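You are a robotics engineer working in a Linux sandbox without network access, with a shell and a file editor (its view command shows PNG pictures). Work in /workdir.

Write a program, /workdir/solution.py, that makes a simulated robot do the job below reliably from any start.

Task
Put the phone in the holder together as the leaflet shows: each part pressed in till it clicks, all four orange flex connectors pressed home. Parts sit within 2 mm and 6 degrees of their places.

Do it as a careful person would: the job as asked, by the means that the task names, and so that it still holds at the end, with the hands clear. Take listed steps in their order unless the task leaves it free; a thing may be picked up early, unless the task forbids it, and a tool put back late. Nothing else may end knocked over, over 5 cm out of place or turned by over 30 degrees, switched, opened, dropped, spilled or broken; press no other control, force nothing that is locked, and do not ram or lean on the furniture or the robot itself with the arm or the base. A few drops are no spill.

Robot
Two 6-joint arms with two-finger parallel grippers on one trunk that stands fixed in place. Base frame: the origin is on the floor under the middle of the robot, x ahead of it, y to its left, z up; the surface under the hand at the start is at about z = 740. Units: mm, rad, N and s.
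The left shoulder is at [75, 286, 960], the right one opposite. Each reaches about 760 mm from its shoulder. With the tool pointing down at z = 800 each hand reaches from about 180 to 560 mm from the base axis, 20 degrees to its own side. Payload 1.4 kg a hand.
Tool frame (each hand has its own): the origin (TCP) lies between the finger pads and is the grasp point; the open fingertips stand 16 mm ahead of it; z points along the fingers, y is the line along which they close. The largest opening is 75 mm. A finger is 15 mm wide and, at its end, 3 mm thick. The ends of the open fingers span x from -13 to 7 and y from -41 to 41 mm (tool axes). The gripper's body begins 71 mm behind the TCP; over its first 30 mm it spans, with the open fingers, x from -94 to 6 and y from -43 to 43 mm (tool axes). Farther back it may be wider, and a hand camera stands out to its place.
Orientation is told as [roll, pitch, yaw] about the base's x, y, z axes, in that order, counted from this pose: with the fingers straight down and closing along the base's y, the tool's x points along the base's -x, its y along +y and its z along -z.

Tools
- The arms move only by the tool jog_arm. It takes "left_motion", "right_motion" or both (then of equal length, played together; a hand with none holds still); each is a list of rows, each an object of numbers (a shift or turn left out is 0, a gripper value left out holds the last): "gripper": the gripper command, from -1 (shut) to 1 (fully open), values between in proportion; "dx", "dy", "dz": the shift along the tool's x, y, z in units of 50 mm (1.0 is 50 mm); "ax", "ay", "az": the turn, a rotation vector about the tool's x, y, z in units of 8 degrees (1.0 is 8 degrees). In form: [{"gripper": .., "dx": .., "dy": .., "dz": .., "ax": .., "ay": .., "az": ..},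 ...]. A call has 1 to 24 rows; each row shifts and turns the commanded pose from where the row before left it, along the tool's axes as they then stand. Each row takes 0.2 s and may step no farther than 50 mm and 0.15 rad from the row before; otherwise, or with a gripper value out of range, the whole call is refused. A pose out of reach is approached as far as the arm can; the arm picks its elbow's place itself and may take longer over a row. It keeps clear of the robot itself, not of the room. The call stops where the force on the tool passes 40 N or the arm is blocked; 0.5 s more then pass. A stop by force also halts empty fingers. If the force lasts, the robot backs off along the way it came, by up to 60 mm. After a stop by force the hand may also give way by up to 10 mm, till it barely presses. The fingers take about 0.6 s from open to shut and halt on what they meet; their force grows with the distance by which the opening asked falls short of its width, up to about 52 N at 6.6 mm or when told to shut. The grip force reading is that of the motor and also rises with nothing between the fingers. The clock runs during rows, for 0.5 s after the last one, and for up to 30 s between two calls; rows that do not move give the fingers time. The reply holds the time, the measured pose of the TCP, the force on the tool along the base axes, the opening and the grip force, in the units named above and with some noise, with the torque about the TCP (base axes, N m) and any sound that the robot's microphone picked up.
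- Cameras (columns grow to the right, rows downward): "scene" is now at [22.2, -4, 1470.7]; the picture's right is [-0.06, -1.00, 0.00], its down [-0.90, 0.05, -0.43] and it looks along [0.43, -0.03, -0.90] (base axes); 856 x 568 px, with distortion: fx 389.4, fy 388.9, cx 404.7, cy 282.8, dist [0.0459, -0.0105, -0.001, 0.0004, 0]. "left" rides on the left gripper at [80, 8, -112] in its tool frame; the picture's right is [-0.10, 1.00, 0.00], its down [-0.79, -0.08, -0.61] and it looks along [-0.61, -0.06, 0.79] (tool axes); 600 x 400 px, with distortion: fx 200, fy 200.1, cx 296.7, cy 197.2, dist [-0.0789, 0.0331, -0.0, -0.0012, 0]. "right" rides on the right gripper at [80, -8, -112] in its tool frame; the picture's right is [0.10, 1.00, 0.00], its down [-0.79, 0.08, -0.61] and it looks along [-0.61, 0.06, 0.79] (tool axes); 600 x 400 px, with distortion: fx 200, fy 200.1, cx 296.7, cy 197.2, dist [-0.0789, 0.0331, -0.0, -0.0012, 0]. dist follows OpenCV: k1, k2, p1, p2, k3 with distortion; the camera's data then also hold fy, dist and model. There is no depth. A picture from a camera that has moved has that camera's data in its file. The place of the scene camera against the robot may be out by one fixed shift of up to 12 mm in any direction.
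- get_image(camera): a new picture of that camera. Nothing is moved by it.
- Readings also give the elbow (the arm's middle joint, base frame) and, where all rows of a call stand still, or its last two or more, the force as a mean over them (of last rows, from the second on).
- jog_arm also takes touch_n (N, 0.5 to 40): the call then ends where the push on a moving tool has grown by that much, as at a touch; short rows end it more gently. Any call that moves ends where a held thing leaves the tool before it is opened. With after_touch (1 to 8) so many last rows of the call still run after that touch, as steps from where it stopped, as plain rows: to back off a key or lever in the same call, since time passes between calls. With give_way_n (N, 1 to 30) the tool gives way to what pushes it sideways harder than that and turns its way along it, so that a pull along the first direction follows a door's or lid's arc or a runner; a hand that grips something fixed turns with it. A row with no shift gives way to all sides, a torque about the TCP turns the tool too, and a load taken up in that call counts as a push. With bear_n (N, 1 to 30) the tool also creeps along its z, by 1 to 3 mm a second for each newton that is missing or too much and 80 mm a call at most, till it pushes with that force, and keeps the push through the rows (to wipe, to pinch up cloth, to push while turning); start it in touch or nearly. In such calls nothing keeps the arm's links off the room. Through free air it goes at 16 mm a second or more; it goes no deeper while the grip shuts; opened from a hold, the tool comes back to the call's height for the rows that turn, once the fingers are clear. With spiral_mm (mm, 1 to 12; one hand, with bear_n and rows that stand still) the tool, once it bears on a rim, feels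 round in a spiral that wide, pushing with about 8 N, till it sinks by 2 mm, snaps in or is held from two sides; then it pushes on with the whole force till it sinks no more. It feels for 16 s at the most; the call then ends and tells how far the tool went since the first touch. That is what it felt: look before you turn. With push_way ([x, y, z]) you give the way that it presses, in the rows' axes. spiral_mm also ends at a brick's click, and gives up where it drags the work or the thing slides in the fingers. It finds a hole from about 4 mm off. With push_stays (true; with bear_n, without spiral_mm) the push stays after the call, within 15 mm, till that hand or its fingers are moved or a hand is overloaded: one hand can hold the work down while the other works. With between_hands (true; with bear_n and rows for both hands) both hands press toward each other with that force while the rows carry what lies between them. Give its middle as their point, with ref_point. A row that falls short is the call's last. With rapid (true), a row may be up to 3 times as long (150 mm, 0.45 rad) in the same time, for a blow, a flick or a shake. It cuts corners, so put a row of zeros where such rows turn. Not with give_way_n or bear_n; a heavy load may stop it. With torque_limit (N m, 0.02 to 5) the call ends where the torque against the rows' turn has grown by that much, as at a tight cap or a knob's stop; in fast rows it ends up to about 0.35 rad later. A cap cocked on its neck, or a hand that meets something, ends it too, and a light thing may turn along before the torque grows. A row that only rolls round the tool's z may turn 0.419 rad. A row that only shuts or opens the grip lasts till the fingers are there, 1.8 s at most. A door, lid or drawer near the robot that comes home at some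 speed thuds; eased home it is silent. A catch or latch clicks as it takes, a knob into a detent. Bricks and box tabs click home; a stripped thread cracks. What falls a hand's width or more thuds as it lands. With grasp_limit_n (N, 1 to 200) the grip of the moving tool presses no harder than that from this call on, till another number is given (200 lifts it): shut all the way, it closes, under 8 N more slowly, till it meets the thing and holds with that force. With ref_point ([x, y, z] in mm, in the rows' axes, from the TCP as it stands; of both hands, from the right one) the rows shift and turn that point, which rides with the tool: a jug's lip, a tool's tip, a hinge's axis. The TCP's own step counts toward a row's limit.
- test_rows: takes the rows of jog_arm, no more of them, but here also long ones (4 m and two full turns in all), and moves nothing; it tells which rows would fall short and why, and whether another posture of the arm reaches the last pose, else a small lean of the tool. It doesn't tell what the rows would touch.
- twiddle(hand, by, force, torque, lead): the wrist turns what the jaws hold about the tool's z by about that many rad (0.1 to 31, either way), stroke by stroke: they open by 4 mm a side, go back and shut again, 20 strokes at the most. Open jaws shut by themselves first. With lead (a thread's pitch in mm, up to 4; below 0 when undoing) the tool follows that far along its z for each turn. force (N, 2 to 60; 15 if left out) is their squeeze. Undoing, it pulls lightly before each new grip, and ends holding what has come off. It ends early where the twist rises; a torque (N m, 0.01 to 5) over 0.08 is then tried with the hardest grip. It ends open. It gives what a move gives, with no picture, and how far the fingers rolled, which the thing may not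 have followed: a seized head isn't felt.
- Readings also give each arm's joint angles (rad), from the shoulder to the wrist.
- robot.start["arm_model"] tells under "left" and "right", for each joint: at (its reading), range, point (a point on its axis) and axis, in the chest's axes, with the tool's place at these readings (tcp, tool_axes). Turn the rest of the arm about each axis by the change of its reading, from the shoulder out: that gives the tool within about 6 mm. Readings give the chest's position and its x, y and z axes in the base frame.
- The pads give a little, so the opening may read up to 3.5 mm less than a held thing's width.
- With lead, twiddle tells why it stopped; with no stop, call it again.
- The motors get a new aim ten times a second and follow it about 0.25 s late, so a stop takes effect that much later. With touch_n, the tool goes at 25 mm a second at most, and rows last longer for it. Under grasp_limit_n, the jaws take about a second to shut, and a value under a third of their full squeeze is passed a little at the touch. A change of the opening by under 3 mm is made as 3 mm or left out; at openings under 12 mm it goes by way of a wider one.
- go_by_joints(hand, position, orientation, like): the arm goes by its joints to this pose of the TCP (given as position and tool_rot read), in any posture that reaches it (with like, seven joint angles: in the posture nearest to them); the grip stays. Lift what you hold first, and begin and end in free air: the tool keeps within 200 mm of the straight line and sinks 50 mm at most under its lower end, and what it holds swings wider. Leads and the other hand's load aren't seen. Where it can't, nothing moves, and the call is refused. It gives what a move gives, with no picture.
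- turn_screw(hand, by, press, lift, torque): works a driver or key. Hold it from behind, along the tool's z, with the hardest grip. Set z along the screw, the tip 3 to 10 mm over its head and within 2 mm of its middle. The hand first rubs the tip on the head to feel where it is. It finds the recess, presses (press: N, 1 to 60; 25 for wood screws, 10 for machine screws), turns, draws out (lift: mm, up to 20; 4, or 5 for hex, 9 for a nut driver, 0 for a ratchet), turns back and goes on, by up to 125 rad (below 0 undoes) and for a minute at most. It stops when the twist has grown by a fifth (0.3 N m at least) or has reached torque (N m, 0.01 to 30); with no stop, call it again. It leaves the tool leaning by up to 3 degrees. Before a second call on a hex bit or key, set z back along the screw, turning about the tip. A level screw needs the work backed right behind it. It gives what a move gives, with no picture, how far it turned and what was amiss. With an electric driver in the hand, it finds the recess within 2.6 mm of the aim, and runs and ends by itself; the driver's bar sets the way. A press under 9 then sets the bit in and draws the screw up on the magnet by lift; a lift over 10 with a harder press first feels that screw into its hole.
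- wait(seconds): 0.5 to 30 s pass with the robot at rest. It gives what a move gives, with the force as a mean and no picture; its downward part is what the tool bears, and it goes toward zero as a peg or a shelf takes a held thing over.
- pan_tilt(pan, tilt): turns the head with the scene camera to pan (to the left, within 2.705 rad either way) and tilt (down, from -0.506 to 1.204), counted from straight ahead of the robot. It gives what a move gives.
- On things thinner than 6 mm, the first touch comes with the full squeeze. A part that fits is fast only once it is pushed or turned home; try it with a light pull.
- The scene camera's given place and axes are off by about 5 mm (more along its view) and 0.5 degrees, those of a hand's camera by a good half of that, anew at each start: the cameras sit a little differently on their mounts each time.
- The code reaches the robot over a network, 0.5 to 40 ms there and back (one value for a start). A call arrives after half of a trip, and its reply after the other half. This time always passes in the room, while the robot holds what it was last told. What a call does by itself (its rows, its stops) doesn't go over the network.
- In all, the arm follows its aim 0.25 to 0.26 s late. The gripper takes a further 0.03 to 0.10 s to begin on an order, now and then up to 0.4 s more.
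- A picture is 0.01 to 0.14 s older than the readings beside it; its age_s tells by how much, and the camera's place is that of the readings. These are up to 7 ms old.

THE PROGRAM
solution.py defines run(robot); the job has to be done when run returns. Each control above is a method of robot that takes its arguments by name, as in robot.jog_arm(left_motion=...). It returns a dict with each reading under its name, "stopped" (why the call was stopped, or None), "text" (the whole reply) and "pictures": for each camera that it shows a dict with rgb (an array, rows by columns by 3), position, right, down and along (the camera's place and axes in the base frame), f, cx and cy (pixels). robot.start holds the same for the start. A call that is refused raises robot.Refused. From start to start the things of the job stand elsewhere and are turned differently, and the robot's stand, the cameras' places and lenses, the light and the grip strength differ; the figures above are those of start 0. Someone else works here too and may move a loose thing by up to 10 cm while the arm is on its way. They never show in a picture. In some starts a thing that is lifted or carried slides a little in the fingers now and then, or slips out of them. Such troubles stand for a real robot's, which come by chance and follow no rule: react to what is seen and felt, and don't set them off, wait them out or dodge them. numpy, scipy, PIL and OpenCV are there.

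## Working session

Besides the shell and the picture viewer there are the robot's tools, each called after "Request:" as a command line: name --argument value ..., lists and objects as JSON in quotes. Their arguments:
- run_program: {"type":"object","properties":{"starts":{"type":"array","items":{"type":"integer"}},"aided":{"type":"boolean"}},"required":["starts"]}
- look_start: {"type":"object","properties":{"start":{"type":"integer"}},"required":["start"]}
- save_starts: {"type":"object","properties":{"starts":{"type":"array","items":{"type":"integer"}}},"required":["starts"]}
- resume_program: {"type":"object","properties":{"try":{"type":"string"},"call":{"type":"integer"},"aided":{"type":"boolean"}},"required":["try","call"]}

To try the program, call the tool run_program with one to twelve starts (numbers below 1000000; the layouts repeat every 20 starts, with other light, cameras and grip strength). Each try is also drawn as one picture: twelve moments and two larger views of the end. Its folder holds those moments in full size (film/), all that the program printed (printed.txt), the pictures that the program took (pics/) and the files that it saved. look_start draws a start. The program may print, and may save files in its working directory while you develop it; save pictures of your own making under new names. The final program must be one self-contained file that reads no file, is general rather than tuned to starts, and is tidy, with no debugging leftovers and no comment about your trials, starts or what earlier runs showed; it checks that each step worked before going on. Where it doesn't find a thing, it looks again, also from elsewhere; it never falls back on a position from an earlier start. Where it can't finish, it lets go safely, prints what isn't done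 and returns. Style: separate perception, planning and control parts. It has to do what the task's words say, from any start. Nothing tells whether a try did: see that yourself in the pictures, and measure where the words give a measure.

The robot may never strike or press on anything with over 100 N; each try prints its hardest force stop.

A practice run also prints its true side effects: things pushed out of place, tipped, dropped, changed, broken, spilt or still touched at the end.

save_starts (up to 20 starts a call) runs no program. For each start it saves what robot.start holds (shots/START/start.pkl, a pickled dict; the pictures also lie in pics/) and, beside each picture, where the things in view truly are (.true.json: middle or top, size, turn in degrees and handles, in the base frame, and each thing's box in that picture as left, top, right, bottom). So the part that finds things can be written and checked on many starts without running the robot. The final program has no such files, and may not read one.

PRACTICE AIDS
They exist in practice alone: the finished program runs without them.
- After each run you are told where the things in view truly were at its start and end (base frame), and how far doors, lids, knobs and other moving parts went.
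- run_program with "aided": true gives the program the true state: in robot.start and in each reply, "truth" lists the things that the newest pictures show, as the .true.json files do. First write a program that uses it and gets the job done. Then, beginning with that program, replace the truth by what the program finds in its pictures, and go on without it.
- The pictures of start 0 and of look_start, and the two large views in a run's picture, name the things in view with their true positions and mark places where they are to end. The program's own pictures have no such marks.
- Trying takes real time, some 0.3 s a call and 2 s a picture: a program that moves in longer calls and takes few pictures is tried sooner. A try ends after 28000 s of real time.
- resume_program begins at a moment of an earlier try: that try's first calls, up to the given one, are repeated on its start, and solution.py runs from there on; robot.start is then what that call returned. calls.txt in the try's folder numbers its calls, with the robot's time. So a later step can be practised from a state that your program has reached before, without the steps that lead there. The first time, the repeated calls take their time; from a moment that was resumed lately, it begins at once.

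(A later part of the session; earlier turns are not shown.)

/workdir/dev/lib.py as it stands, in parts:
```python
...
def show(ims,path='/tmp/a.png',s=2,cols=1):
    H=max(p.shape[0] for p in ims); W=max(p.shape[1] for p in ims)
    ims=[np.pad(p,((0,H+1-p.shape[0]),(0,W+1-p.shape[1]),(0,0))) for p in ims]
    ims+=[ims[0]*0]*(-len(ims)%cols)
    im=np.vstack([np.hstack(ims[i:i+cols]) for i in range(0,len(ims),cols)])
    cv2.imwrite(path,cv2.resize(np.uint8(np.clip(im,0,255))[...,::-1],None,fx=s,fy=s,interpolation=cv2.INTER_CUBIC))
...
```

Request:
run_program --starts '[500,501,502,503,504,505,506,507,509,510,511,513]'

```text
start 500: the program ran to its end; ended at 940 s after 531 calls; force stops 0; side effects: none; picture: runs/042_start500/film.png
truly, at the start (base frame, mm): earpiece middle [257.0, 204.0, 745.0], turned -101.0 degrees; light sensor middle [261.0, 275.0, 752.0], turned -85.0 degrees; logic board middle [421.0, 174.0, 751.0], turned -96.0 degrees; copper shield middle [356.0, 181.0, 744.0], turned -82.0 degrees; tin shield middle [291.0, 254.0, 744.0], turned -88.0 degrees; main camera middle [327.0, 268.0, 745.0], turned -74.0 degrees; wide-angle camera middle [364.0, 225.0, 752.0], turned -95.0 degrees; port board middle [264.0, -165.0, 752.0], turned -79.0 degrees; brass shield middle [316.0, -283.0, 744.0], turned -73.0 degrees; vibration motor middle [264.0, -287.0, 752.0], turned -90.0 degrees; loudspeaker middle [355.0, -206.0, 745.0], turned -116.0 degrees; earphone jack middle [279.0, -236.0, 745.0], turned -69.0 degrees; pouch battery middle [418.0, -183.0, 752.0], turned -87.0 degrees; camera cover middle [423.0, 274.0, 750.0], turned -91.0 degrees; speaker cover middle [418.0, -287.0, 750.0], turned -94.0 degrees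; display connector middle [381.0, 28.0, 765.0], turned to 120.0 degrees (shut 0.0, open 125.0)
truly, at the end (base frame, mm): logic board middle [376.0, 52.0, 758.0], turned -90.0 degrees; main camera middle [356.0, 62.0, 760.0], turned -90.0 degrees; wide-angle camera middle [354.0, 43.0, 760.0], turned -90.0 degrees; pouch battery middle [376.0, -8.0, 759.0], turned -90.0 degrees; camera cover middle [376.0, 57.0, 761.0], turned -90.0 degrees; speaker cover middle [376.0, -65.0, 761.0], turned -90.0 degrees; round cell middle [258.0, -530.0, 752.0], turned -90.0 degrees; round cell middle [307.0, -530.0, 752.0], turned 90.0 degrees; round cell middle [357.0, -530.0, 752.0], turned -90.0 degrees; contact plate middle [438.0, -525.0, 752.0], turned -90.0 degrees; round cell middle [258.0, -630.0, 752.0], turned 90.0 degrees; round cell middle [307.0, -630.0, 752.0], turned -90.0 degrees; round cell middle [357.0, -630.0, 752.0], turned 90.0 degrees; contact plate middle [438.0, -580.0, 752.0], turned -90.0 degrees; phone frame middle [376.0, 0.0, 757.0], turned -90.0 degrees; contact plate middle [438.0, -635.0, 752.0], turned -90.0 degrees
truly, parts that move: display connector turns from 0 (shut) to 125 (open) degrees: 120 at the start, 120 to 120 on the way, 120 at the end; port connector turns from 0 (shut) to 125 (open) degrees: 120 at the start, 120 to 120 on the way, 120 at the end

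start 501: the program ran to its end; ended at 1216 s after 656 calls; force stops 0; side effects: none; picture: runs/042_start501/film.png
truly, at the start (base frame, mm): earpiece middle [408.0, 322.0, 745.0], turned -94.0 degrees; logic board middle [571.0, 270.0, 751.0], turned -94.0 degrees; copper shield middle [449.0, 283.0, 744.0], turned -90.0 degrees; tin shield middle [488.0, 344.0, 744.0], turned -77.0 degrees; main camera middle [510.0, 294.0, 745.0], turned -62.0 degrees; port board middle [414.0, -88.0, 745.0], turned -80.0 degrees; brass shield middle [489.0, -65.0, 744.0], turned -125.0 degrees; loudspeaker middle [487.0, -104.0, 745.0], turned -77.0 degrees; pouch battery middle [568.0, -83.0, 752.0], turned -87.0 degrees; camera cover middle [572.0, 379.0, 750.0], turned -89.0 degrees; speaker cover middle [568.0, -187.0, 750.0], turned -94.0 degrees; phone frame middle [526.0, 100.0, 757.0], turned -90.0 degrees; round cell middle [408.0, -430.0, 752.0], turned -90.0 degrees; round cell middle [457.0, -430.0, 752.0], turned 90.0 degrees; round cell middle [507.0, -430.0, 752.0], turned -90.0 degrees
truly, at the end (base frame, mm): logic board middle [526.0, 151.0, 758.0], turned -90.0 degrees; main camera middle [505.0, 161.0, 760.0], turned -89.0 degrees; wide-angle camera middle [504.0, 143.0, 760.0], turned -89.0 degrees; pouch battery middle [526.0, 91.0, 759.0], turned -90.0 degrees; camera cover middle [526.0, 156.0, 761.0], turned -90.0 degrees; speaker cover middle [526.0, 35.0, 761.0], turned -90.0 degrees; round cell middle [408.0, -430.0, 752.0], turned -90.0 degrees; round cell middle [457.0, -430.0, 752.0], turned 90.0 degrees; round cell middle [408.0, -530.0, 752.0], turned 90.0 degrees; round cell middle [507.0, -430.0, 752.0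], turned -90.0 degrees; round cell middle [457.0, -530.0, 752.0], turned -90.0 degrees; round cell middle [507.0, -530.0, 752.0], turned 90.0 degrees; contact plate middle [588.0, -425.0, 752.0], turned -90.0 degrees; phone frame middle [526.0, 100.0, 757.0], turned -90.0 degrees; contact plate middle [588.0, -480.0, 752.0], turned -90.0 degrees; contact plate middle [588.0, -535.0, 752.0], turned -90.0 degrees
truly, parts that move: fingerprint connector turns from 0 (shut) to 125 (open) degrees: 120 at the start, -0 to 120 on the way, -0 at the end; display connector turns from 0 (shut) to 125 (open) degrees: 120 at the start, -0 to 120 on the way, -0 at the end; pouch battery connector turns from 0 (shut) to 125 (open) degrees: 95 at the start, -0 to 95 on the way, -0 at the end; port connector turns from 0 (shut) to 125 (open) degrees: 120 at the start, 120 to 120 on the way, 120 at the end

start 502: the program ran to its end; ended at 5488 s after 1317 calls; force stops 0; side effects: none; picture: runs/042_start502/film.png
truly, at the start (base frame, mm): selfie camera middle [261.0, 155.0, 752.0], turned -82.0 degrees; earpiece middle [318.0, 277.0, 745.0], turned -111.0 degrees; light sensor middle [261.0, 275.0, 752.0], turned -85.0 degrees; logic board middle [421.0, 174.0, 751.0], turned -96.0 degrees; copper shield middle [351.0, 162.0, 744.0], turned -63.0 degrees; tin shield middle [317.0, 233.0, 749.0], turned -117.0 degrees; main camera middle [350.0, 272.0, 745.0], turned -61.0 degrees; wide-angle camera middle [364.0, 225.0, 752.0], turned -95.0 degrees; port board middle [266.0, -189.0, 745.0], turned -86.0 degrees; brass shield middle [303.0, -275.0, 744.0], turned -105.0 degrees; vibration motor middle [264.0, -287.0, 752.0], turned -90.0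 degrees; loudspeaker middle [355.0, -215.0, 745.0], turned -102.0 degrees; earphone jack middle [351.0, -271.0, 745.0], turned -86.0 degrees; pouch battery middle [413.0, -186.0, 752.0], turned -87.0 degrees; camera cover middle [414.0, 278.0, 750.0], turned -86.0 degrees; speaker cover middle [422.0, -283.0, 750.0], turned -92.0 degrees
truly, at the end (base frame, mm): earpiece middle [396.0, 75.0, 759.0], turned -90.0 degrees; logic board middle [376.0, 51.0, 758.0], turned -90.0 degrees; copper shield middle [351.0, 162.0, 744.0], turned -63.0 degrees; tin shield middle [315.0, 237.0, 752.0], turned -115.0 degrees; main camera middle [350.0, 272.0, 745.0], turned -61.0 degrees; wide-angle camera middle [364.0, 225.0, 752.0], turned -95.0 degrees; port board middle [266.0, -189.0, 745.0], turned -86.0 degrees; brass shield middle [303.0, -275.0, 744.0], turned -105.0 degrees; vibration motor middle [264.0, -287.0, 752.0], turned -90.0 degrees; loudspeaker middle [355.0, -215.0, 745.0], turned -102.0 degrees; earphone jack middle [351.0, -271.0, 745.0], turned -86.0 degrees; pouch battery middle [413.0, -186.0, 752.0], turned -87.0 degrees; camera cover middle [371.0, 321.0, 744.0], turned 8.0 degrees; speaker cover middle [422.0, -283.0, 750.0], turned -92.0 degrees; round cell middle [258.0, -530.0, 752.0], turned -90.0 degrees; round cell middle [307.0, -530.0, 752.0], turned 90.0 degrees
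truly, parts that move: display connector turns from 0 (shut) to 125 (open) degrees: 120 at the start, 120 to 120 on the way, 120 at the end; fingerprint connector turns from 0 (shut) to 125 (open) degrees: 120 at the start, 120 to 120 on the way, 120 at the end
Stopped: the tin shield is not to be found. Not done: tin shield, copper shield, wide-angle camera, main camera, port board, brass shield, vibration motor, earphone jack, loudspeaker, display connector, fingerprint connector, port connector, pouch battery, battery connector, speaker cover, camera cover.

start 503: the program ran to its end; ended at 849 s after 488 calls; force stops 0; side effects: none; picture: runs/042_start503/film.png
truly, at the start (base frame, mm): earpiece middle [259.0, 287.0, 745.0], turned -76.0 degrees; light sensor middle [261.0, 375.0, 752.0], turned -85.0 degrees; logic board middle [417.0, 270.0, 751.0], turned -99.0 degrees; copper shield middle [308.0, 276.0, 744.0], turned -71.0 degrees; tin shield middle [311.0, 376.0, 744.0], turned -83.0 degrees; main camera middle [447.0, 322.0, 745.0], turned -83.0 degrees; port board middle [270.0, -64.0, 752.0], turned -84.0 degrees; brass shield middle [310.0, -93.0, 744.0], turned -119.0 degrees; vibration motor middle [264.0, -187.0, 752.0], turned -90.0 degrees; loudspeaker middle [356.0, -104.0, 745.0], turned -92.0 degrees; earphone jack middle [266.0, -114.0, 745.0], turned -79.0 degrees; pouch battery middle [418.0, -83.0, 752.0], turned -87.0 degrees; camera cover middle [420.0, 375.0, 750.0], turned -84.0 degrees; speaker cover middle [331.0, -188.0, 744.0], turned -95.0 degrees; display connector middle [381.0, 128.0, 765.0], turned to 120.0 degrees (shut 0.0, open 125.0); phone frame middle [376.0, 100.0, 757.0], turned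 -90.0 degrees
truly, at the end (base frame, mm): logic board middle [376.0, 152.0, 758.0], turned -90.0 degrees; main camera middle [355.0, 162.0, 760.0], turned -90.0 degrees; wide-angle camera middle [354.0, 143.0, 760.0], turned -89.0 degrees; pouch battery middle [376.0, 91.0, 759.0], turned -90.0 degrees; camera cover middle [376.0, 156.0, 761.0], turned -90.0 degrees; speaker cover middle [376.0, 35.0, 761.0], turned -90.0 degrees; round cell middle [258.0, -430.0, 752.0], turned -90.0 degrees; round cell middle [307.0, -430.0, 752.0], turned 90.0 degrees; round cell middle [357.0, -430.0, 752.0], turned -90.0 degrees; round cell middle [258.0, -530.0, 752.0], turned 90.0 degrees; round cell middle [307.0, -530.0, 752.0], turned -90.0 degrees; round cell middle [357.0, -530.0, 752.0], turned 90.0 degrees; contact plate middle [438.0, -425.0, 752.0], turned -90.0 degrees; contact plate middle [438.0, -480.0, 752.0], turned -90.0 degrees; phone frame middle [376.0, 100.0, 757.0], turned -90.0 degrees; contact plate middle [438.0, -535.0, 752.0], turned -90.0 degrees
truly, parts that move: display connector turns from 0 (shut) to 125 (open) degrees: 120 at the start, 120 to 120 on the way, 120 at the end; fingerprint connector turns from 0 (shut) to 125 (open) degrees: 120 at the start, 120 to 120 on the way, 120 at the end; pouch battery connector turns from 0 (shut) to 125 (open) degrees: 95 at the start, 95 to 95 on the way, 95 at the end; port connector turns from 0 (shut) to 125 (open) degrees: 120 at the start, 120 to 120 on the way, 120 at the end

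start 504: the program ran to its end; ended at 1036 s after 592 calls; force stops 0; side effects: none; picture: runs/042_start504/film.png
truly, at the start (base frame, mm): earpiece middle [446.0, 214.0, 745.0], turned -120.0 degrees; logic board middle [515.0, 121.0, 751.0], turned -98.0 degrees; copper shield middle [403.0, 110.0, 749.0], turned -82.0 degrees; tin shield middle [438.0, 141.0, 744.0], turned -84.0 degrees; main camera middle [502.0, 171.0, 745.0], turned -65.0 degrees; port board middle [364.0, -223.0, 752.0], turned -80.0 degrees; brass shield middle [368.0, -306.0, 744.0], turned -129.0 degrees; vibration motor middle [364.0, -337.0, 752.0], turned -90.0 degrees; loudspeaker middle [407.0, -234.0, 745.0], turned -80.0 degrees; pouch battery middle [518.0, -233.0, 752.0], turned -87.0 degrees; camera cover middle [528.0, 230.0, 750.0], turned -87.0 degrees; speaker cover middle [518.0, -337.0, 750.0], turned -94.0 degrees; phone frame middle [476.0, -50.0, 757.0], turned -90.0 degrees; display connector middle [480.0, -22.0, 765.0], turned to 120.0 degrees (shut 0.0, open 125.0)
truly, at the end (base frame, mm): logic board middle [476.0, 1.0, 758.0], turned -90.0 degrees; main camera middle [455.0, 11.0, 760.0], turned -90.0 degrees; wide-angle camera middle [454.0, -7.0, 760.0], turned -91.0 degrees; pouch battery middle [476.0, -59.0, 759.0], turned -91.0 degrees; camera cover middle [476.0, 6.0, 761.0], turned -90.0 degrees; speaker cover middle [476.0, -115.0, 761.0], turned -90.0 degrees; round cell middle [358.0, -580.0, 752.0], turned -90.0 degrees; round cell middle [407.0, -580.0, 752.0], turned 90.0 degrees; round cell middle [457.0, -580.0, 752.0], turned -90.0 degrees; round cell middle [358.0, -680.0, 752.0], turned 90.0 degrees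; round cell middle [407.0, -680.0, 752.0], turned -90.0 degrees; contact plate middle [538.0, -575.0, 752.0], turned -90.0 degrees; round cell middle [457.0, -680.0, 752.0], turned 90.0 degrees; phone frame middle [476.0, -50.0, 757.0], turned -90.0 degrees; contact plate middle [538.0, -630.0, 752.0], turned -90.0 degrees
truly, parts that move: display connector turns from 0 (shut) to 125 (open) degrees: 120 at the start, -0 to 120 on the way, -0 at the end; fingerprint connector turns from 0 (shut) to 125 (open) degrees: 120 at the start, 120 to 120 on the way, 120 at the end; pouch battery connector turns from 0 (shut) to 125 (open) degrees: 95 at the start, -0 to 95 on the way, -0 at the end; port connector turns from 0 (shut) to 125 (open) degrees: 120 at the start, -0 to 120 on the way, -0 at the end

start 505: the program ran to its end; ended at 928 s after 526 calls; force stops 0; side effects: none; picture: runs/042_start505/film.png
truly, at the start (base frame, mm): earpiece middle [351.0, 382.0, 745.0], turned -110.0 degrees; light sensor middle [311.0, 375.0, 752.0], turned -85.0 degrees; logic board middle [466.0, 265.0, 751.0], turned -95.0 degrees; copper shield middle [339.0, 285.0, 744.0], turned -101.0 degrees; tin shield middle [403.0, 258.0, 744.0], turned -82.0 degrees; main camera middle [397.0, 356.0, 745.0], turned -78.0 degrees; wide-angle camera middle [414.0, 325.0, 752.0], turned -95.0 degrees; port board middle [313.0, -93.0, 745.0], turned -82.0 degrees; brass shield middle [372.0, -174.0, 744.0], turned -81.0 degrees; vibration motor middle [314.0, -187.0, 752.0], turned -90.0 degrees; loudspeaker middle [406.0, -87.0, 745.0], turned -106.0 degrees; earphone jack middle [358.0, -123.0, 745.0], turned -81.0 degrees; pouch battery middle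 [469.0, -89.0, 752.0], turned -92.0 degrees; camera cover middle [483.0, 371.0, 750.0], turned -83.0 degrees; speaker cover middle [468.0, -187.0, 750.0], turned -94.0 degrees; display connector middle [431.0, 128.0, 765.0], turned to 120.0 degrees (shut 0.0, open 125.0)
truly, at the end (base frame, mm): logic board middle [426.0, 152.0, 758.0], turned -90.0 degrees; main camera middle [406.0, 162.0, 760.0], turned -90.0 degrees; wide-angle camera middle [404.0, 143.0, 760.0], turned -89.0 degrees; pouch battery middle [426.0, 91.0, 759.0], turned -90.0 degrees; camera cover middle [426.0, 156.0, 761.0], turned -89.0 degrees; speaker cover middle [426.0, 35.0, 761.0], turned -90.0 degrees; round cell middle [308.0, -430.0, 752.0], turned -90.0 degrees; round cell middle [357.0, -430.0, 752.0], turned 90.0 degrees; round cell middle [407.0, -430.0, 752.0], turned -90.0 degrees; round cell middle [308.0, -530.0, 752.0], turned 90.0 degrees; round cell middle [357.0, -530.0, 752.0], turned -90.0 degrees; round cell middle [407.0, -530.0, 752.0], turned 90.0 degrees; contact plate middle [488.0, -425.0, 752.0], turned -90.0 degrees; contact plate middle [488.0, -480.0, 752.0], turned -90.0 degrees; phone frame middle [426.0, 100.0, 757.0], turned -90.0 degrees; contact plate middle [488.0, -535.0, 752.0], turned -90.0 degrees
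truly, parts that move: display connector turns from 0 (shut) to 125 (open) degrees: 120 at the start, 120 to 120 on the way, 120 at the end

start 506: the program ran to its end; ended at 872 s after 496 calls; force stops 0; side effects: none; picture: runs/042_start506/film.png
truly, at the start (base frame, mm): earpiece middle [264.0, 396.0, 745.0], turned -96.0 degrees; light sensor middle [261.0, 425.0, 752.0], turned -85.0 degrees; logic board middle [421.0, 320.0, 751.0], turned -94.0 degrees; copper shield middle [312.0, 304.0, 751.0], turned -83.0 degrees; tin shield middle [331.0, 423.0, 744.0], turned -83.0 degrees; main camera middle [355.0, 318.0, 745.0], turned -89.0 degrees; wide-angle camera middle [364.0, 375.0, 752.0], turned -95.0 degrees; port board middle [264.0, -13.0, 752.0], turned -85.0 degrees; brass shield middle [306.0, -59.0, 744.0], turned -95.0 degrees; vibration motor middle [264.0, -137.0, 752.0], turned -90.0 degrees; loudspeaker middle [360.0, -50.0, 745.0], turned -104.0 degrees; earphone jack middle [346.0, -134.0, 745.0], turned -82.0 degrees; pouch battery middle [418.0, -33.0, 752.0], turned -87.0 degrees; camera cover middle [434.0, 425.0, 750.0], turned -90.0 degrees; speaker cover middle [418.0, -137.0, 750.0], turned -94.0 degrees; display connector middle [381.0, 178.0, 765.0], turned to 120.0 degrees (shut 0.0, open 125.0)
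truly, at the end (base frame, mm): logic board middle [376.0, 202.0, 758.0], turned -90.0 degrees; main camera middle [356.0, 212.0, 760.0], turned -89.0 degrees; wide-angle camera middle [354.0, 193.0, 760.0], turned -91.0 degrees; pouch battery middle [376.0, 141.0, 759.0], turned -90.0 degrees; camera cover middle [376.0, 206.0, 761.0], turned -90.0 degrees; speaker cover middle [376.0, 85.0, 761.0], turned -91.0 degrees; round cell middle [258.0, -380.0, 752.0], turned -90.0 degrees; round cell middle [307.0, -380.0, 752.0], turned 90.0 degrees; round cell middle [357.0, -380.0, 752.0], turned -90.0 degrees; round cell middle [258.0, -480.0, 752.0], turned 90.0 degrees; round cell middle [307.0, -480.0, 752.0], turned -90.0 degrees; round cell middle [357.0, -480.0, 752.0], turned 90.0 degrees; contact plate middle [438.0, -375.0, 752.0], turned -90.0 degrees; contact plate middle [438.0, -430.0, 752.0], turned -90.0 degrees; phone frame middle [376.0, 150.0, 757.0], turned -90.0 degrees; contact plate middle [438.0, -485.0, 752.0], turned -90.0 degrees
truly, parts that move: display connector turns from 0 (shut) to 125 (open) degrees: 120 at the start, 120 to 120 on the way, 120 at the end; fingerprint connector turns from 0 (shut) to 125 (open) degrees: 120 at the start, 120 to 120 on the way, 120 at the end; pouch battery connector turns from 0 (shut) to 125 (open) degrees: 95 at the start, 95 to 95 on the way, 95 at the end; port connector turns from 0 (shut) to 125 (open) degrees: 120 at the start, -0 to 120 on the way, -0 at the end

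start 507: the program ran to its end; ended at 852 s after 492 calls; force stops 0; side effects: none; picture: runs/042_start507/film.png
truly, at the start (base frame, mm): earpiece middle [307.0, 243.0, 745.0], turned -98.0 degrees; light sensor middle [311.0, 325.0, 752.0], turned -85.0 degrees; logic board middle [472.0, 219.0, 751.0], turned -85.0 degrees; copper shield middle [411.0, 217.0, 744.0], turned -77.0 degrees; tin shield middle [314.0, 294.0, 744.0], turned -75.0 degrees; main camera middle [359.0, 322.0, 745.0], turned -97.0 degrees; port board middle [327.0, -114.0, 750.0], turned -84.0 degrees; brass shield middle [370.0, -100.0, 744.0], turned -94.0 degrees; vibration motor middle [314.0, -237.0, 752.0], turned -90.0 degrees; loudspeaker middle [406.0, -135.0, 745.0], turned -99.0 degrees; earphone jack middle [384.0, -225.0, 745.0], turned -94.0 degrees; pouch battery middle [468.0, -133.0, 752.0], turned -87.0 degrees; camera cover middle [473.0, 323.0, 750.0], turned -91.0 degrees; speaker cover middle [468.0, -237.0, 750.0], turned -94.0 degrees; phone frame middle [426.0, 50.0, 757.0], turned -90.0 degrees; phone leaflet middle [701.0, 147.0, 873.0], turned -96.0 degrees
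truly, at the end (base frame, mm): logic board middle [426.0, 102.0, 758.0], turned -90.0 degrees; main camera middle [405.0, 112.0, 760.0], turned -90.0 degrees; wide-angle camera middle [404.0, 93.0, 760.0], turned -90.0 degrees; pouch battery middle [426.0, 41.0, 759.0], turned -90.0 degrees; camera cover middle [426.0, 106.0, 761.0], turned -90.0 degrees; speaker cover middle [426.0, -15.0, 761.0], turned -90.0 degrees; round cell middle [308.0, -480.0, 752.0], turned -90.0 degrees; round cell middle [357.0, -480.0, 752.0], turned 90.0 degrees; round cell middle [407.0, -480.0, 752.0], turned -90.0 degrees; round cell middle [308.0, -580.0, 752.0], turned 90.0 degrees; round cell middle [357.0, -580.0, 752.0], turned -90.0 degrees; contact plate middle [488.0, -475.0, 752.0], turned -90.0 degrees; round cell middle [407.0, -580.0, 752.0], turned 90.0 degrees; contact plate middle [488.0, -530.0, 752.0], turned -90.0 degrees; phone frame middle [426.0, 50.0, 757.0], turned -90.0 degrees; contact plate middle [488.0, -585.0, 752.0], turned -90.0 degrees
truly, parts that move: display connector turns from 0 (shut) to 125 (open) degrees: 120 at the start, -0 to 120 on the way, -0 at the end; fingerprint connector turns from 0 (shut) to 125 (open) degrees: 120 at the start, -0 to 120 on the way, -0 at the end; port connector turns from 0 (shut) to 125 (open) degrees: 120 at the start, 120 to 120 on the way, 120 at the end; pouch battery connector turns from 0 (shut) to 125 (open) degrees: 95 at the start, -0 to 95 on the way, -0 at the end

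start 509: the program ran to its end; ended at 915 s after 525 calls; force stops 0; side effects: none; picture: runs/042_start509/film.png
truly, at the start (base frame, mm): selfie camera middle [261.0, 105.0, 752.0], turned -82.0 degrees; earpiece middle [262.0, 188.0, 745.0], turned -115.0 degrees; light sensor middle [261.0, 225.0, 752.0], turned -85.0 degrees; logic board middle [425.0, 122.0, 751.0], turned -93.0 degrees; copper shield middle [364.0, 104.0, 744.0], turned -78.0 degrees; tin shield middle [313.0, 198.0, 744.0], turned -118.0 degrees; main camera middle [342.0, 143.0, 745.0], turned -66.0 degrees; wide-angle camera middle [364.0, 175.0, 752.0], turned -95.0 degrees; port board middle [275.0, -213.0, 751.0], turned -81.0 degrees; brass shield middle [334.0, -331.0, 744.0], turned -117.0 degrees; vibration motor middle [264.0, -337.0, 752.0], turned -90.0 degrees; loudspeaker middle [346.0, -249.0, 745.0], turned -82.0 degrees; earphone jack middle [258.0, -309.0, 745.0], turned -95.0 degrees; pouch battery middle [418.0, -233.0, 752.0], turned -87.0 degrees; camera cover middle [431.0, 229.0, 750.0], turned -90.0 degrees; speaker cover middle [418.0, -337.0, 750.0], turned -94.0 degrees
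truly, at the end (base frame, mm): logic board middle [376.0, 2.0, 758.0], turned -90.0 degrees; main camera middle [355.0, 11.0, 760.0], turned -90.0 degrees; wide-angle camera middle [354.0, -7.0, 760.0], turned -90.0 degrees; pouch battery middle [376.0, -59.0, 759.0], turned -89.0 degrees; camera cover middle [376.0, 6.0, 761.0], turned -90.0 degrees; speaker cover middle [376.0, -115.0, 761.0], turned -90.0 degrees; round cell middle [258.0, -580.0, 752.0], turned -90.0 degrees; round cell middle [307.0, -580.0, 752.0], turned 90.0 degrees; round cell middle [357.0, -580.0, 752.0], turned -90.0 degrees; contact plate middle [438.0, -575.0, 752.0], turned -90.0 degrees; phone frame middle [376.0, -50.0, 757.0], turned -90.0 degrees; round cell middle [258.0, -680.0, 752.0], turned 90.0 degrees; round cell middle [307.0, -680.0, 752.0], turned -90.0 degrees; contact plate middle [438.0, -630.0, 752.0], turned -90.0 degrees; round cell middle [357.0, -680.0, 752.0], turned 90.0 degrees; contact plate middle [438.0, -685.0, 752.0], turned -90.0 degrees
truly, parts that move: display connector turns from 0 (shut) to 125 (open) degrees: 120 at the start, -0 to 120 on the way, -0 at the end; fingerprint connector turns from 0 (shut) to 125 (open) degrees: 120 at the start, 120 to 120 on the way, 120 at the end; pouch battery connector turns from 0 (shut) to 125 (open) degrees: 95 at the start, -0 to 95 on the way, -0 at the end; port connector turns from 0 (shut) to 125 (open) degrees: 120 at the start, -0 to 120 on the way, -0 at the end

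start 510: the program ran to its end; ended at 1130 s after 593 calls; force stops 0; side effects: none; picture: runs/042_start510/film.png
truly, at the start (base frame, mm): earpiece middle [400.0, 191.0, 745.0], turned -81.0 degrees; logic board middle [522.0, 168.0, 751.0], turned -96.0 degrees; copper shield middle [457.0, 177.0, 744.0], turned -59.0 degrees; tin shield middle [393.0, 268.0, 744.0], turned -85.0 degrees; main camera middle [363.0, 185.0, 745.0], turned -58.0 degrees; port board middle [369.0, -161.0, 752.0], turned -85.0 degrees; brass shield middle [416.0, -291.0, 744.0], turned -116.0 degrees; vibration motor middle [364.0, -287.0, 752.0], turned -90.0 degrees; loudspeaker middle [451.0, -172.0, 745.0], turned -95.0 degrees; earphone jack middle [413.0, -228.0, 745.0], turned -85.0 degrees; pouch battery middle [514.0, -184.0, 752.0], turned -85.0 degrees; camera cover middle [528.0, 280.0, 750.0], turned -87.0 degrees; speaker cover middle [518.0, -287.0, 750.0], turned -94.0 degrees; phone frame middle [476.0, 0.0, 757.0], turned -90.0 degrees; round cell middle [358.0, -530.0, 752.0], turned -90.0 degrees; round cell middle [407.0, -530.0, 752.0], turned 90.0 degrees
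truly, at the end (base frame, mm): logic board middle [476.0, 52.0, 758.0], turned -90.0 degrees; main camera middle [455.0, 62.0, 760.0], turned -90.0 degrees; wide-angle camera middle [454.0, 43.0, 760.0], turned -91.0 degrees; pouch battery middle [476.0, -9.0, 759.0], turned -90.0 degrees; camera cover middle [476.0, 56.0, 761.0], turned -90.0 degrees; speaker cover middle [476.0, -65.0, 761.0], turned -90.0 degrees; round cell middle [358.0, -530.0, 752.0], turned -90.0 degrees; round cell middle [407.0, -530.0, 752.0], turned 90.0 degrees; round cell middle [457.0, -530.0, 752.0], turned -90.0 degrees; round cell middle [358.0, -630.0, 752.0], turned 90.0 degrees; round cell middle [407.0, -630.0, 752.0], turned -90.0 degrees; contact plate middle [538.0, -525.0, 752.0], turned -90.0 degrees; round cell middle [457.0, -630.0, 752.0], turned 90.0 degrees; contact plate middle [538.0, -580.0, 752.0], turned -90.0 degrees; phone frame middle [476.0, 0.0, 757.0], turned -90.0 degrees
truly, parts that move: display connector turns from 0 (shut) to 125 (open) degrees: 120 at the start, 120 to 120 on the way, 120 at the end; fingerprint connector turns from 0 (shut) to 125 (open) degrees: 120 at the start, 120 to 120 on the way, 120 at the end

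start 511: the program ran to its end; ended at 1080 s after 578 calls; force stops 0; side effects: none; picture: runs/042_start511/film.png
truly, at the start (base frame, mm): earpiece middle [417.0, 381.0, 748.0], turned -122.0 degrees; light sensor middle [361.0, 375.0, 752.0], turned -85.0 degrees; logic board middle [521.0, 270.0, 751.0], turned -94.0 degrees; copper shield middle [416.0, 260.0, 751.0], turned -61.0 degrees; tin shield middle [438.0, 298.0, 744.0], turned -82.0 degrees; main camera middle [460.0, 389.0, 745.0], turned -58.0 degrees; port board middle [365.0, -56.0, 752.0], turned -83.0 degrees; brass shield middle [430.0, -174.0, 744.0], turned -73.0 degrees; vibration motor middle [364.0, -187.0, 752.0], turned -90.0 degrees; loudspeaker middle [433.0, -78.0, 745.0], turned -104.0 degrees; pouch battery middle [515.0, -88.0, 752.0], turned -88.0 degrees; camera cover middle [528.0, 380.0, 750.0], turned -87.0 degrees; speaker cover middle [518.0, -187.0, 750.0], turned -94.0 degrees; phone frame middle [476.0, 100.0, 757.0], turned -90.0 degrees; round cell middle [358.0, -430.0, 752.0], turned -90.0 degrees; round cell middle [408.0, -430.0, 752.0], turned 90.0 degrees
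truly, at the end (base frame, mm): logic board middle [476.0, 152.0, 758.0], turned -89.0 degrees; main camera middle [456.0, 162.0, 760.0], turned -91.0 degrees; wide-angle camera middle [454.0, 143.0, 760.0], turned -89.0 degrees; pouch battery middle [476.0, 92.0, 759.0], turned -90.0 degrees; camera cover middle [476.0, 157.0, 761.0], turned -90.0 degrees; speaker cover middle [476.0, 35.0, 761.0], turned -90.0 degrees; round cell middle [358.0, -430.0, 752.0], turned -90.0 degrees; round cell middle [408.0, -430.0, 752.0], turned 90.0 degrees; round cell middle [358.0, -530.0, 752.0], turned 90.0 degrees; round cell middle [458.0, -430.0, 752.0], turned -90.0 degrees; round cell middle [408.0, -530.0, 752.0], turned -90.0 degrees; round cell middle [458.0, -530.0, 752.0], turned 90.0 degrees; contact plate middle [538.0, -425.0, 752.0], turned -90.0 degrees; contact plate middle [538.0, -480.0, 752.0], turned -90.0 degrees; phone frame middle [476.0, 100.0, 757.0], turned -90.0 degrees; contact plate middle [538.0, -535.0, 752.0], turned -90.0 degrees
truly, parts that move: display connector turns from 0 (shut) to 125 (open) degrees: 120 at the start, -0 to 120 on the way, -0 at the end; fingerprint connector turns from 0 (shut) to 125 (open) degrees: 120 at the start, -0 to 120 on the way, -0 at the end; pouch battery connector turns from 0 (shut) to 125 (open) degrees: 95 at the start, -0 to 95 on the way, -0 at the end; port connector turns from 0 (shut) to 125 (open) degrees: 120 at the start, 120 to 120 on the way, 120 at the end

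start 513: the program ran to its end; ended at 893 s after 506 calls; force stops 0; side effects: none; picture: runs/042_start513/film.png
truly, at the start (base frame, mm): logic board middle [521.0, 220.0, 751.0], turned -94.0 degrees; copper shield middle [434.0, 237.0, 744.0], turned -92.0 degrees; tin shield middle [359.0, 294.0, 744.0], turned -104.0 degrees; main camera middle [464.0, 310.0, 745.0], turned -88.0 degrees; port board middle [381.0, -111.0, 749.0], turned -89.0 degrees; brass shield middle [423.0, -158.0, 744.0], turned -75.0 degrees; vibration motor middle [364.0, -237.0, 752.0], turned -90.0 degrees; loudspeaker middle [437.0, -113.0, 745.0], turned -103.0 degrees; pouch battery middle [518.0, -133.0, 752.0], turned -87.0 degrees; camera cover middle [528.0, 330.0, 750.0], turned -87.0 degrees; speaker cover middle [518.0, -237.0, 750.0], turned -94.0 degrees; phone frame middle [476.0, 50.0, 757.0], turned -90.0 degrees; round cell middle [358.0, -480.0, 752.0], turned -90.0 degrees; round cell middle [407.0, -480.0, 752.0], turned 90.0 degrees; round cell middle [457.0, -480.0, 752.0], turned -90.0 degrees
truly, at the end (base frame, mm): logic board middle [476.0, 102.0, 758.0], turned -90.0 degrees; main camera middle [455.0, 112.0, 760.0], turned -90.0 degrees; wide-angle camera middle [454.0, 93.0, 760.0], turned -90.0 degrees; pouch battery middle [476.0, 41.0, 759.0], turned -90.0 degrees; camera cover middle [476.0, 106.0, 761.0], turned -90.0 degrees; speaker cover middle [476.0, -15.0, 761.0], turned -90.0 degrees; round cell middle [358.0, -480.0, 752.0], turned -90.0 degrees; round cell middle [407.0, -480.0, 752.0], turned 90.0 degrees; round cell middle [457.0, -480.0, 752.0], turned -90.0 degrees; round cell middle [358.0,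 -580.0, 752.0], turned 90.0 degrees; round cell middle [407.0, -580.0, 752.0], turned -90.0 degrees; round cell middle [457.0, -580.0, 752.0], turned 90.0 degrees; contact plate middle [538.0, -475.0, 752.0], turned -90.0 degrees; contact plate middle [538.0, -530.0, 752.0], turned -90.0 degrees; phone frame middle [476.0, 50.0, 757.0], turned -90.0 degrees; contact plate middle [538.0, -585.0, 752.0], turned -90.0 degrees
truly, parts that move: fingerprint connector turns from 0 (shut) to 125 (open) degrees: 120 at the start, -0 to 120 on the way, -0 at the end; display connector turns from 0 (shut) to 125 (open) degrees: 120 at the start, -0 to 120 on the way, -0 at the end; pouch battery connector turns from 0 (shut) to 125 (open) degrees: 95 at the start, -0 to 95 on the way, -0 at the end; port connector turns from 0 (shut) to 125 (open) degrees: 120 at the start, 120 to 120 on the way, 120 at the end
```

```bash
cd /workdir; ls runs/042_start502/pics | wc -l; sed -n 1,3p runs/042_start502/calls.txt | cut -c1-200; sed -n 125,230p runs/042_start502/calls.txt | cut -c1-90 | awk 'NR%1==0' | head -110; ls -l --time-style=full-iso -d runs/042_*/film.png | awk '{print $7,$9}'
```

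```text
846
1 2.2 s jog_arm
2 3.8 s jog_arm
3 3.8 s get_image
125 225.9 s jog_arm
126 226.8 s jog_arm
127 227.6 s jog_arm
128 228.3 s jog_arm
129 230.5 s jog_arm
130 237.4 s jog_arm
131 239.8 s jog_arm
132 241.9 s jog_arm
133 242.0 s get_image
134 244.8 s jog_arm
135 246.9 s jog_arm
136 247.7 s jog_arm
137 249.4 s jog_arm
138 250.3 s jog_arm
139 251.1 s jog_arm
140 252.8 s jog_arm
141 257.6 s jog_arm
142 259.8 s jog_arm
143 259.8 s get_image
144 262.7 s jog_arm
145 262.8 s get_image
146 265.7 s jog_arm
147 267.8 s jog_arm
148 267.9 s get_image
149 286.8 s jog_arm
150 286.8 s get_image
151 289.8 s jog_arm
152 289.8 s get_image
153 292.9 s jog_arm
154 292.9 s get_image
155 324.7 s jog_arm
156 326.9 s jog_arm
157 326.9 s get_image
158 330.0 s jog_arm
159 332.2 s jog_arm
160 332.2 s get_image
161 335.5 s jog_arm
162 337.6 s jog_arm
163 337.7 s get_image
164 341.8 s jog_arm
165 343.9 s jog_arm
166 344.0 s get_image
167 362.4 s jog_arm
168 366.0 s jog_arm
169 368.1 s jog_arm
170 368.2 s get_image
171 371.3 s jog_arm
172 371.3 s get_image
173 374.6 s jog_arm
174 374.6 s get_image
175 409.4 s jog_arm
176 411.5 s jog_arm
177 411.6 s get_image
178 413.6 s jog_arm
179 414.9 s jog_arm
180 418.7 s jog_arm
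181 422.5 s jog_arm
182 424.6 s jog_arm
183 424.7 s get_image
184 427.6 s jog_arm
185 427.6 s get_image
186 430.8 s jog_arm
187 430.8 s get_image
188 464.5 s jog_arm
189 466.7 s jog_arm
190 466.7 s get_image
191 469.9 s jog_arm
192 472.0 s jog_arm
193 472.0 s get_image
194 475.4 s jog_arm
195 477.5 s jog_arm
196 477.5 s get_image
197 481.6 s jog_arm
198 483.8 s jog_arm
199 483.8 s get_image
200 501.0 s jog_arm
201 504.8 s jog_arm
202 506.9 s jog_arm
203 507.0 s get_image
204 510.0 s jog_arm
205 510.1 s get_image
206 513.3 s jog_arm
207 513.4 s get_image
208 537.5 s jog_arm
209 539.8 s jog_arm
210 539.8 s get_image
211 543.3 s jog_arm
212 546.7 s jog_arm
213 548.9 s jog_arm
214 548.9 s get_image
215 552.6 s jog_arm
216 554.8 s jog_arm
217 554.8 s get_image
218 558.1 s jog_arm
219 560.2 s jog_arm
220 560.2 s get_image
221 591.0 s jog_arm
222 591.9 s jog_arm
223 595.1 s jog_arm
224 597.2 s jog_arm
225 597.3 s get_image
226 600.2 s jog_arm
227 600.2 s get_image
228 603.3 s jog_arm
229 603.4 s get_image
230 633.9 s jog_arm
00:00:00.000000000 runs/042_start500/film.png
00:00:00.000000000 runs/042_start501/film.png
00:00:00.000000000 runs/042_start502/film.png
00:00:00.000000000 runs/042_start503/film.png
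00:00:00.000000000 runs/042_start504/film.png
00:00:00.000000000 runs/042_start505/film.png
00:00:00.000000000 runs/042_start506/film.png
00:00:00.000000000 runs/042_start507/film.png
00:00:00.000000000 runs/042_start509/film.png
00:00:00.000000000 runs/042_start510/film.png
00:00:00.000000000 runs/042_start511/film.png
00:00:00.000000000 runs/042_start513/film.png
```

View /workdir/runs/042_start502/film.png

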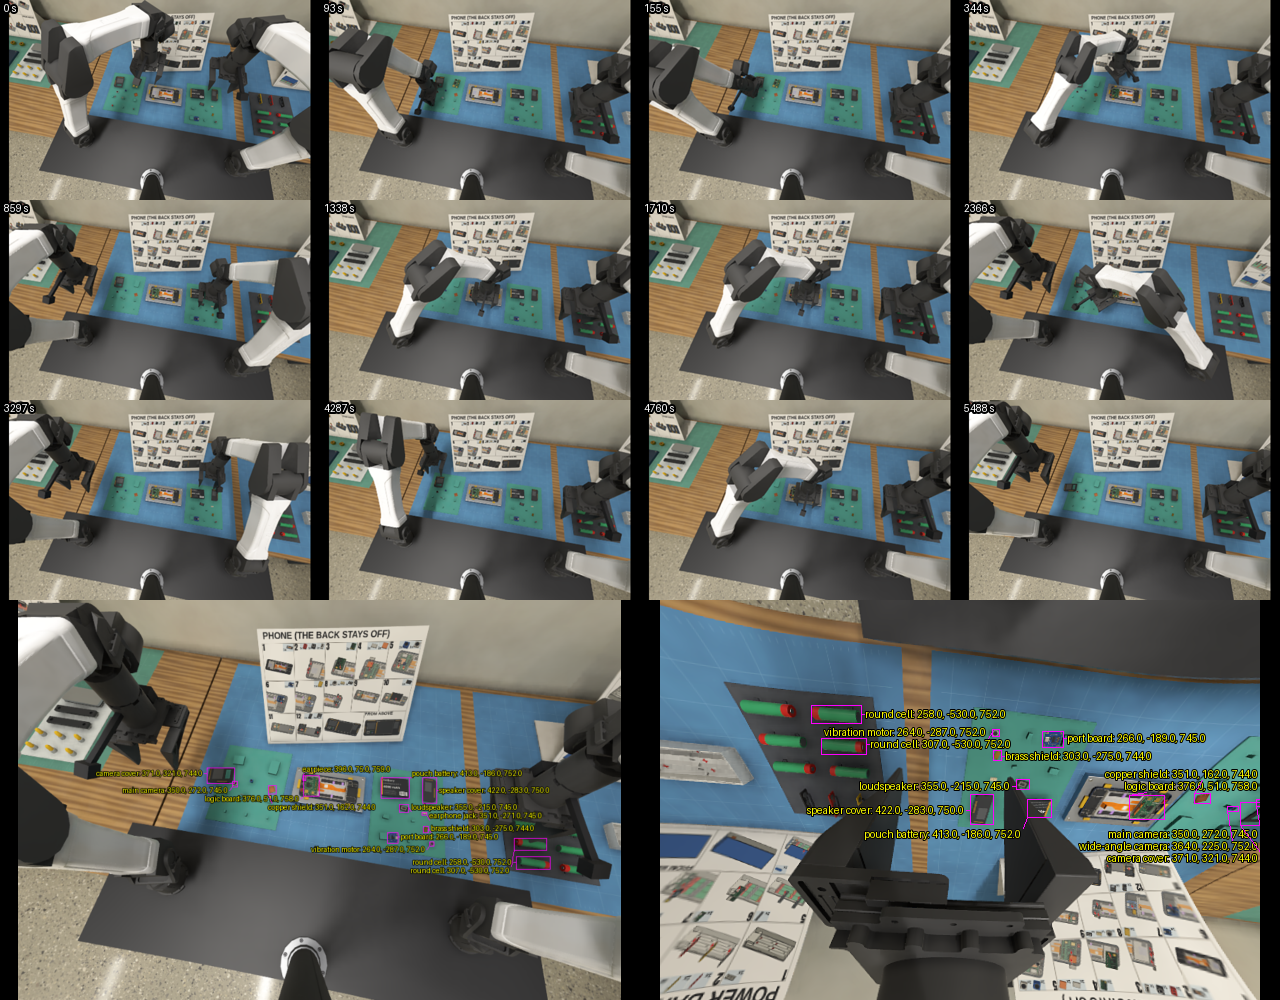

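```bash
cd /workdir/dev; ls ../runs/042_start502/pics | grep png | head -50 | tr '\n' ' '; cat > v2.py <<'E'
from lib import *
from PIL import Image
ims=[]
for k in sys.argv[2:]:
    f=glob.glob(f'/workdir/runs/{sys.argv[1]}/pics/{int(k):03d}_*.png')[0]; ims.append(np.array(Image.open(f).convert('RGB'))[40:230,190:410])
show(ims,s=2,cols=3)
E
python v2.py 042_start502 133 143 145 148 150 152 154 177 183
```

```text
000_left.png 000_right.png 000_scene.png 003_scene.png 006_right.png 010_right.png 013_right.png 018_right.png 022_right.png 026_left.png 029_left.png 033_left.png 038_left.png 042_left.png 046_left.png 048_left.png 051_left.png 055_left.png 063_left.png 070_left.png 083_left.png 089_left.png 094_left.png 1000_left.png 1003_left.png 1008_left.png 1010_left.png 1012_left.png 1015_left.png 1018_left.png 1021_left.png 1024_left.png 1028_right.png 1030_right.png 1033_right.png 1036_right.png 1040_left.png 1043_left.png 1046_left.png 1051_left.png 1053_left.png 1055_left.png 1058_left.png 1061_left.png 1064_left.png 1067_left.png 106_left.png 1071_right.png 1073_right.png 1075_right.png Traceback (most recent call last):
  File "/workdir/dev/v2.py", line 5, in <module>
    f=glob.glob(f'/workdir/runs/{sys.argv[1]}/pics/{int(k):03d}_*.png')[0]; ims.append(np.array(Image.open(f).convert('RGB'))[40:230,190:410])
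      ~~~~~~~~~~~~~~~~~~~~~~~~~~~~~~~~~~~~~~~~~~~~~~~~~~~~~~~~~~~~~~~~~^^^
IndexError: list index out of range
```

View /tmp/a.png

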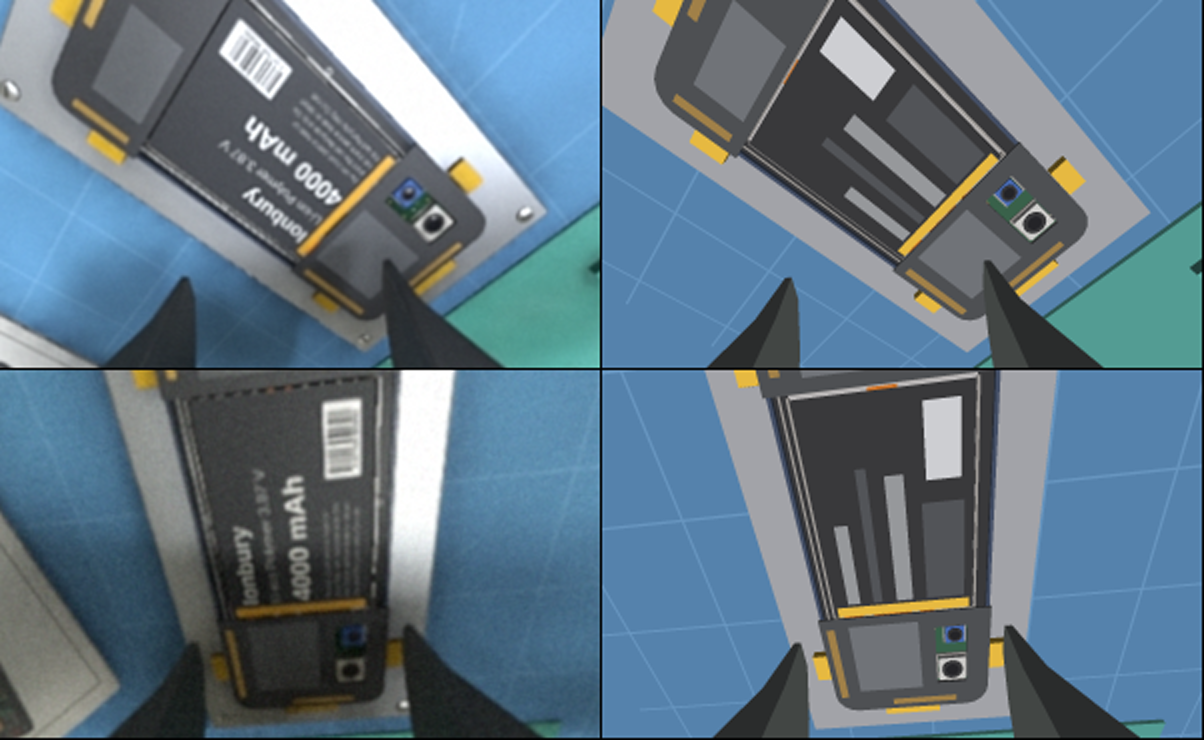

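```bash
cd /workdir/dev; ls ../runs/042_start502/pics | grep png | sort -n | sed -n 22,50p | tr '\n' ' '; grep -n get_image ../runs/042_start502/calls.txt | sed -n 20,40p | cut -d' ' -f1,2 | tr '\n' ' '; cat > v2.py <<'E'
from lib import *
from PIL import Image
ims=[]
fs=sorted(glob.glob(f'/workdir/runs/{sys.argv[1]}/pics/*.png'),key=lambda f:int(f.split('/')[-1].split('_')[0]))
for k in sys.argv[2:]:
    f=[f for f in fs if int(f.split('/')[-1].split('_')[0])>=int(k)][0]; print(f[-14:]); ims.append(np.array(Image.open(f).convert('RGB'))[40:230,190:410])
show(ims,s=2,cols=3)
E
python v2.py 042_start502 133 143 145 148 150 152 154 177 183
```

```text
089_left.png 094_left.png 106_left.png 113_left.png 121_left.png 126_left.png 136_left.png 143_left.png 147_left.png 159_left.png 170_left.png 172_left.png 176_left.png 179_left.png 181_left.png 183_left.png 187_left.png 190_left.png 193_left.png 197_left.png 202_right.png 204_right.png 206_right.png 210_right.png 216_left.png 218_left.png 220_left.png 224_left.png 227_left.png 77:77 141.4 87:87 157.0 93:93 168.9 100:100 179.3 104:104 187.3 113:113 202.9 119:119 213.9 123:123 219.2 133:133 242.0 143:143 259.8 145:145 262.8 148:148 267.9 150:150 286.8 152:152 289.8 154:154 292.9 157:157 326.9 160:160 332.2 163:163 337.7 166:166 344.0 170:170 368.2 172:172 371.3 s/136_left.png
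s/143_left.png
s/147_left.png
s/159_left.png
s/159_left.png
s/159_left.png
s/159_left.png
s/179_left.png
s/183_left.png
```

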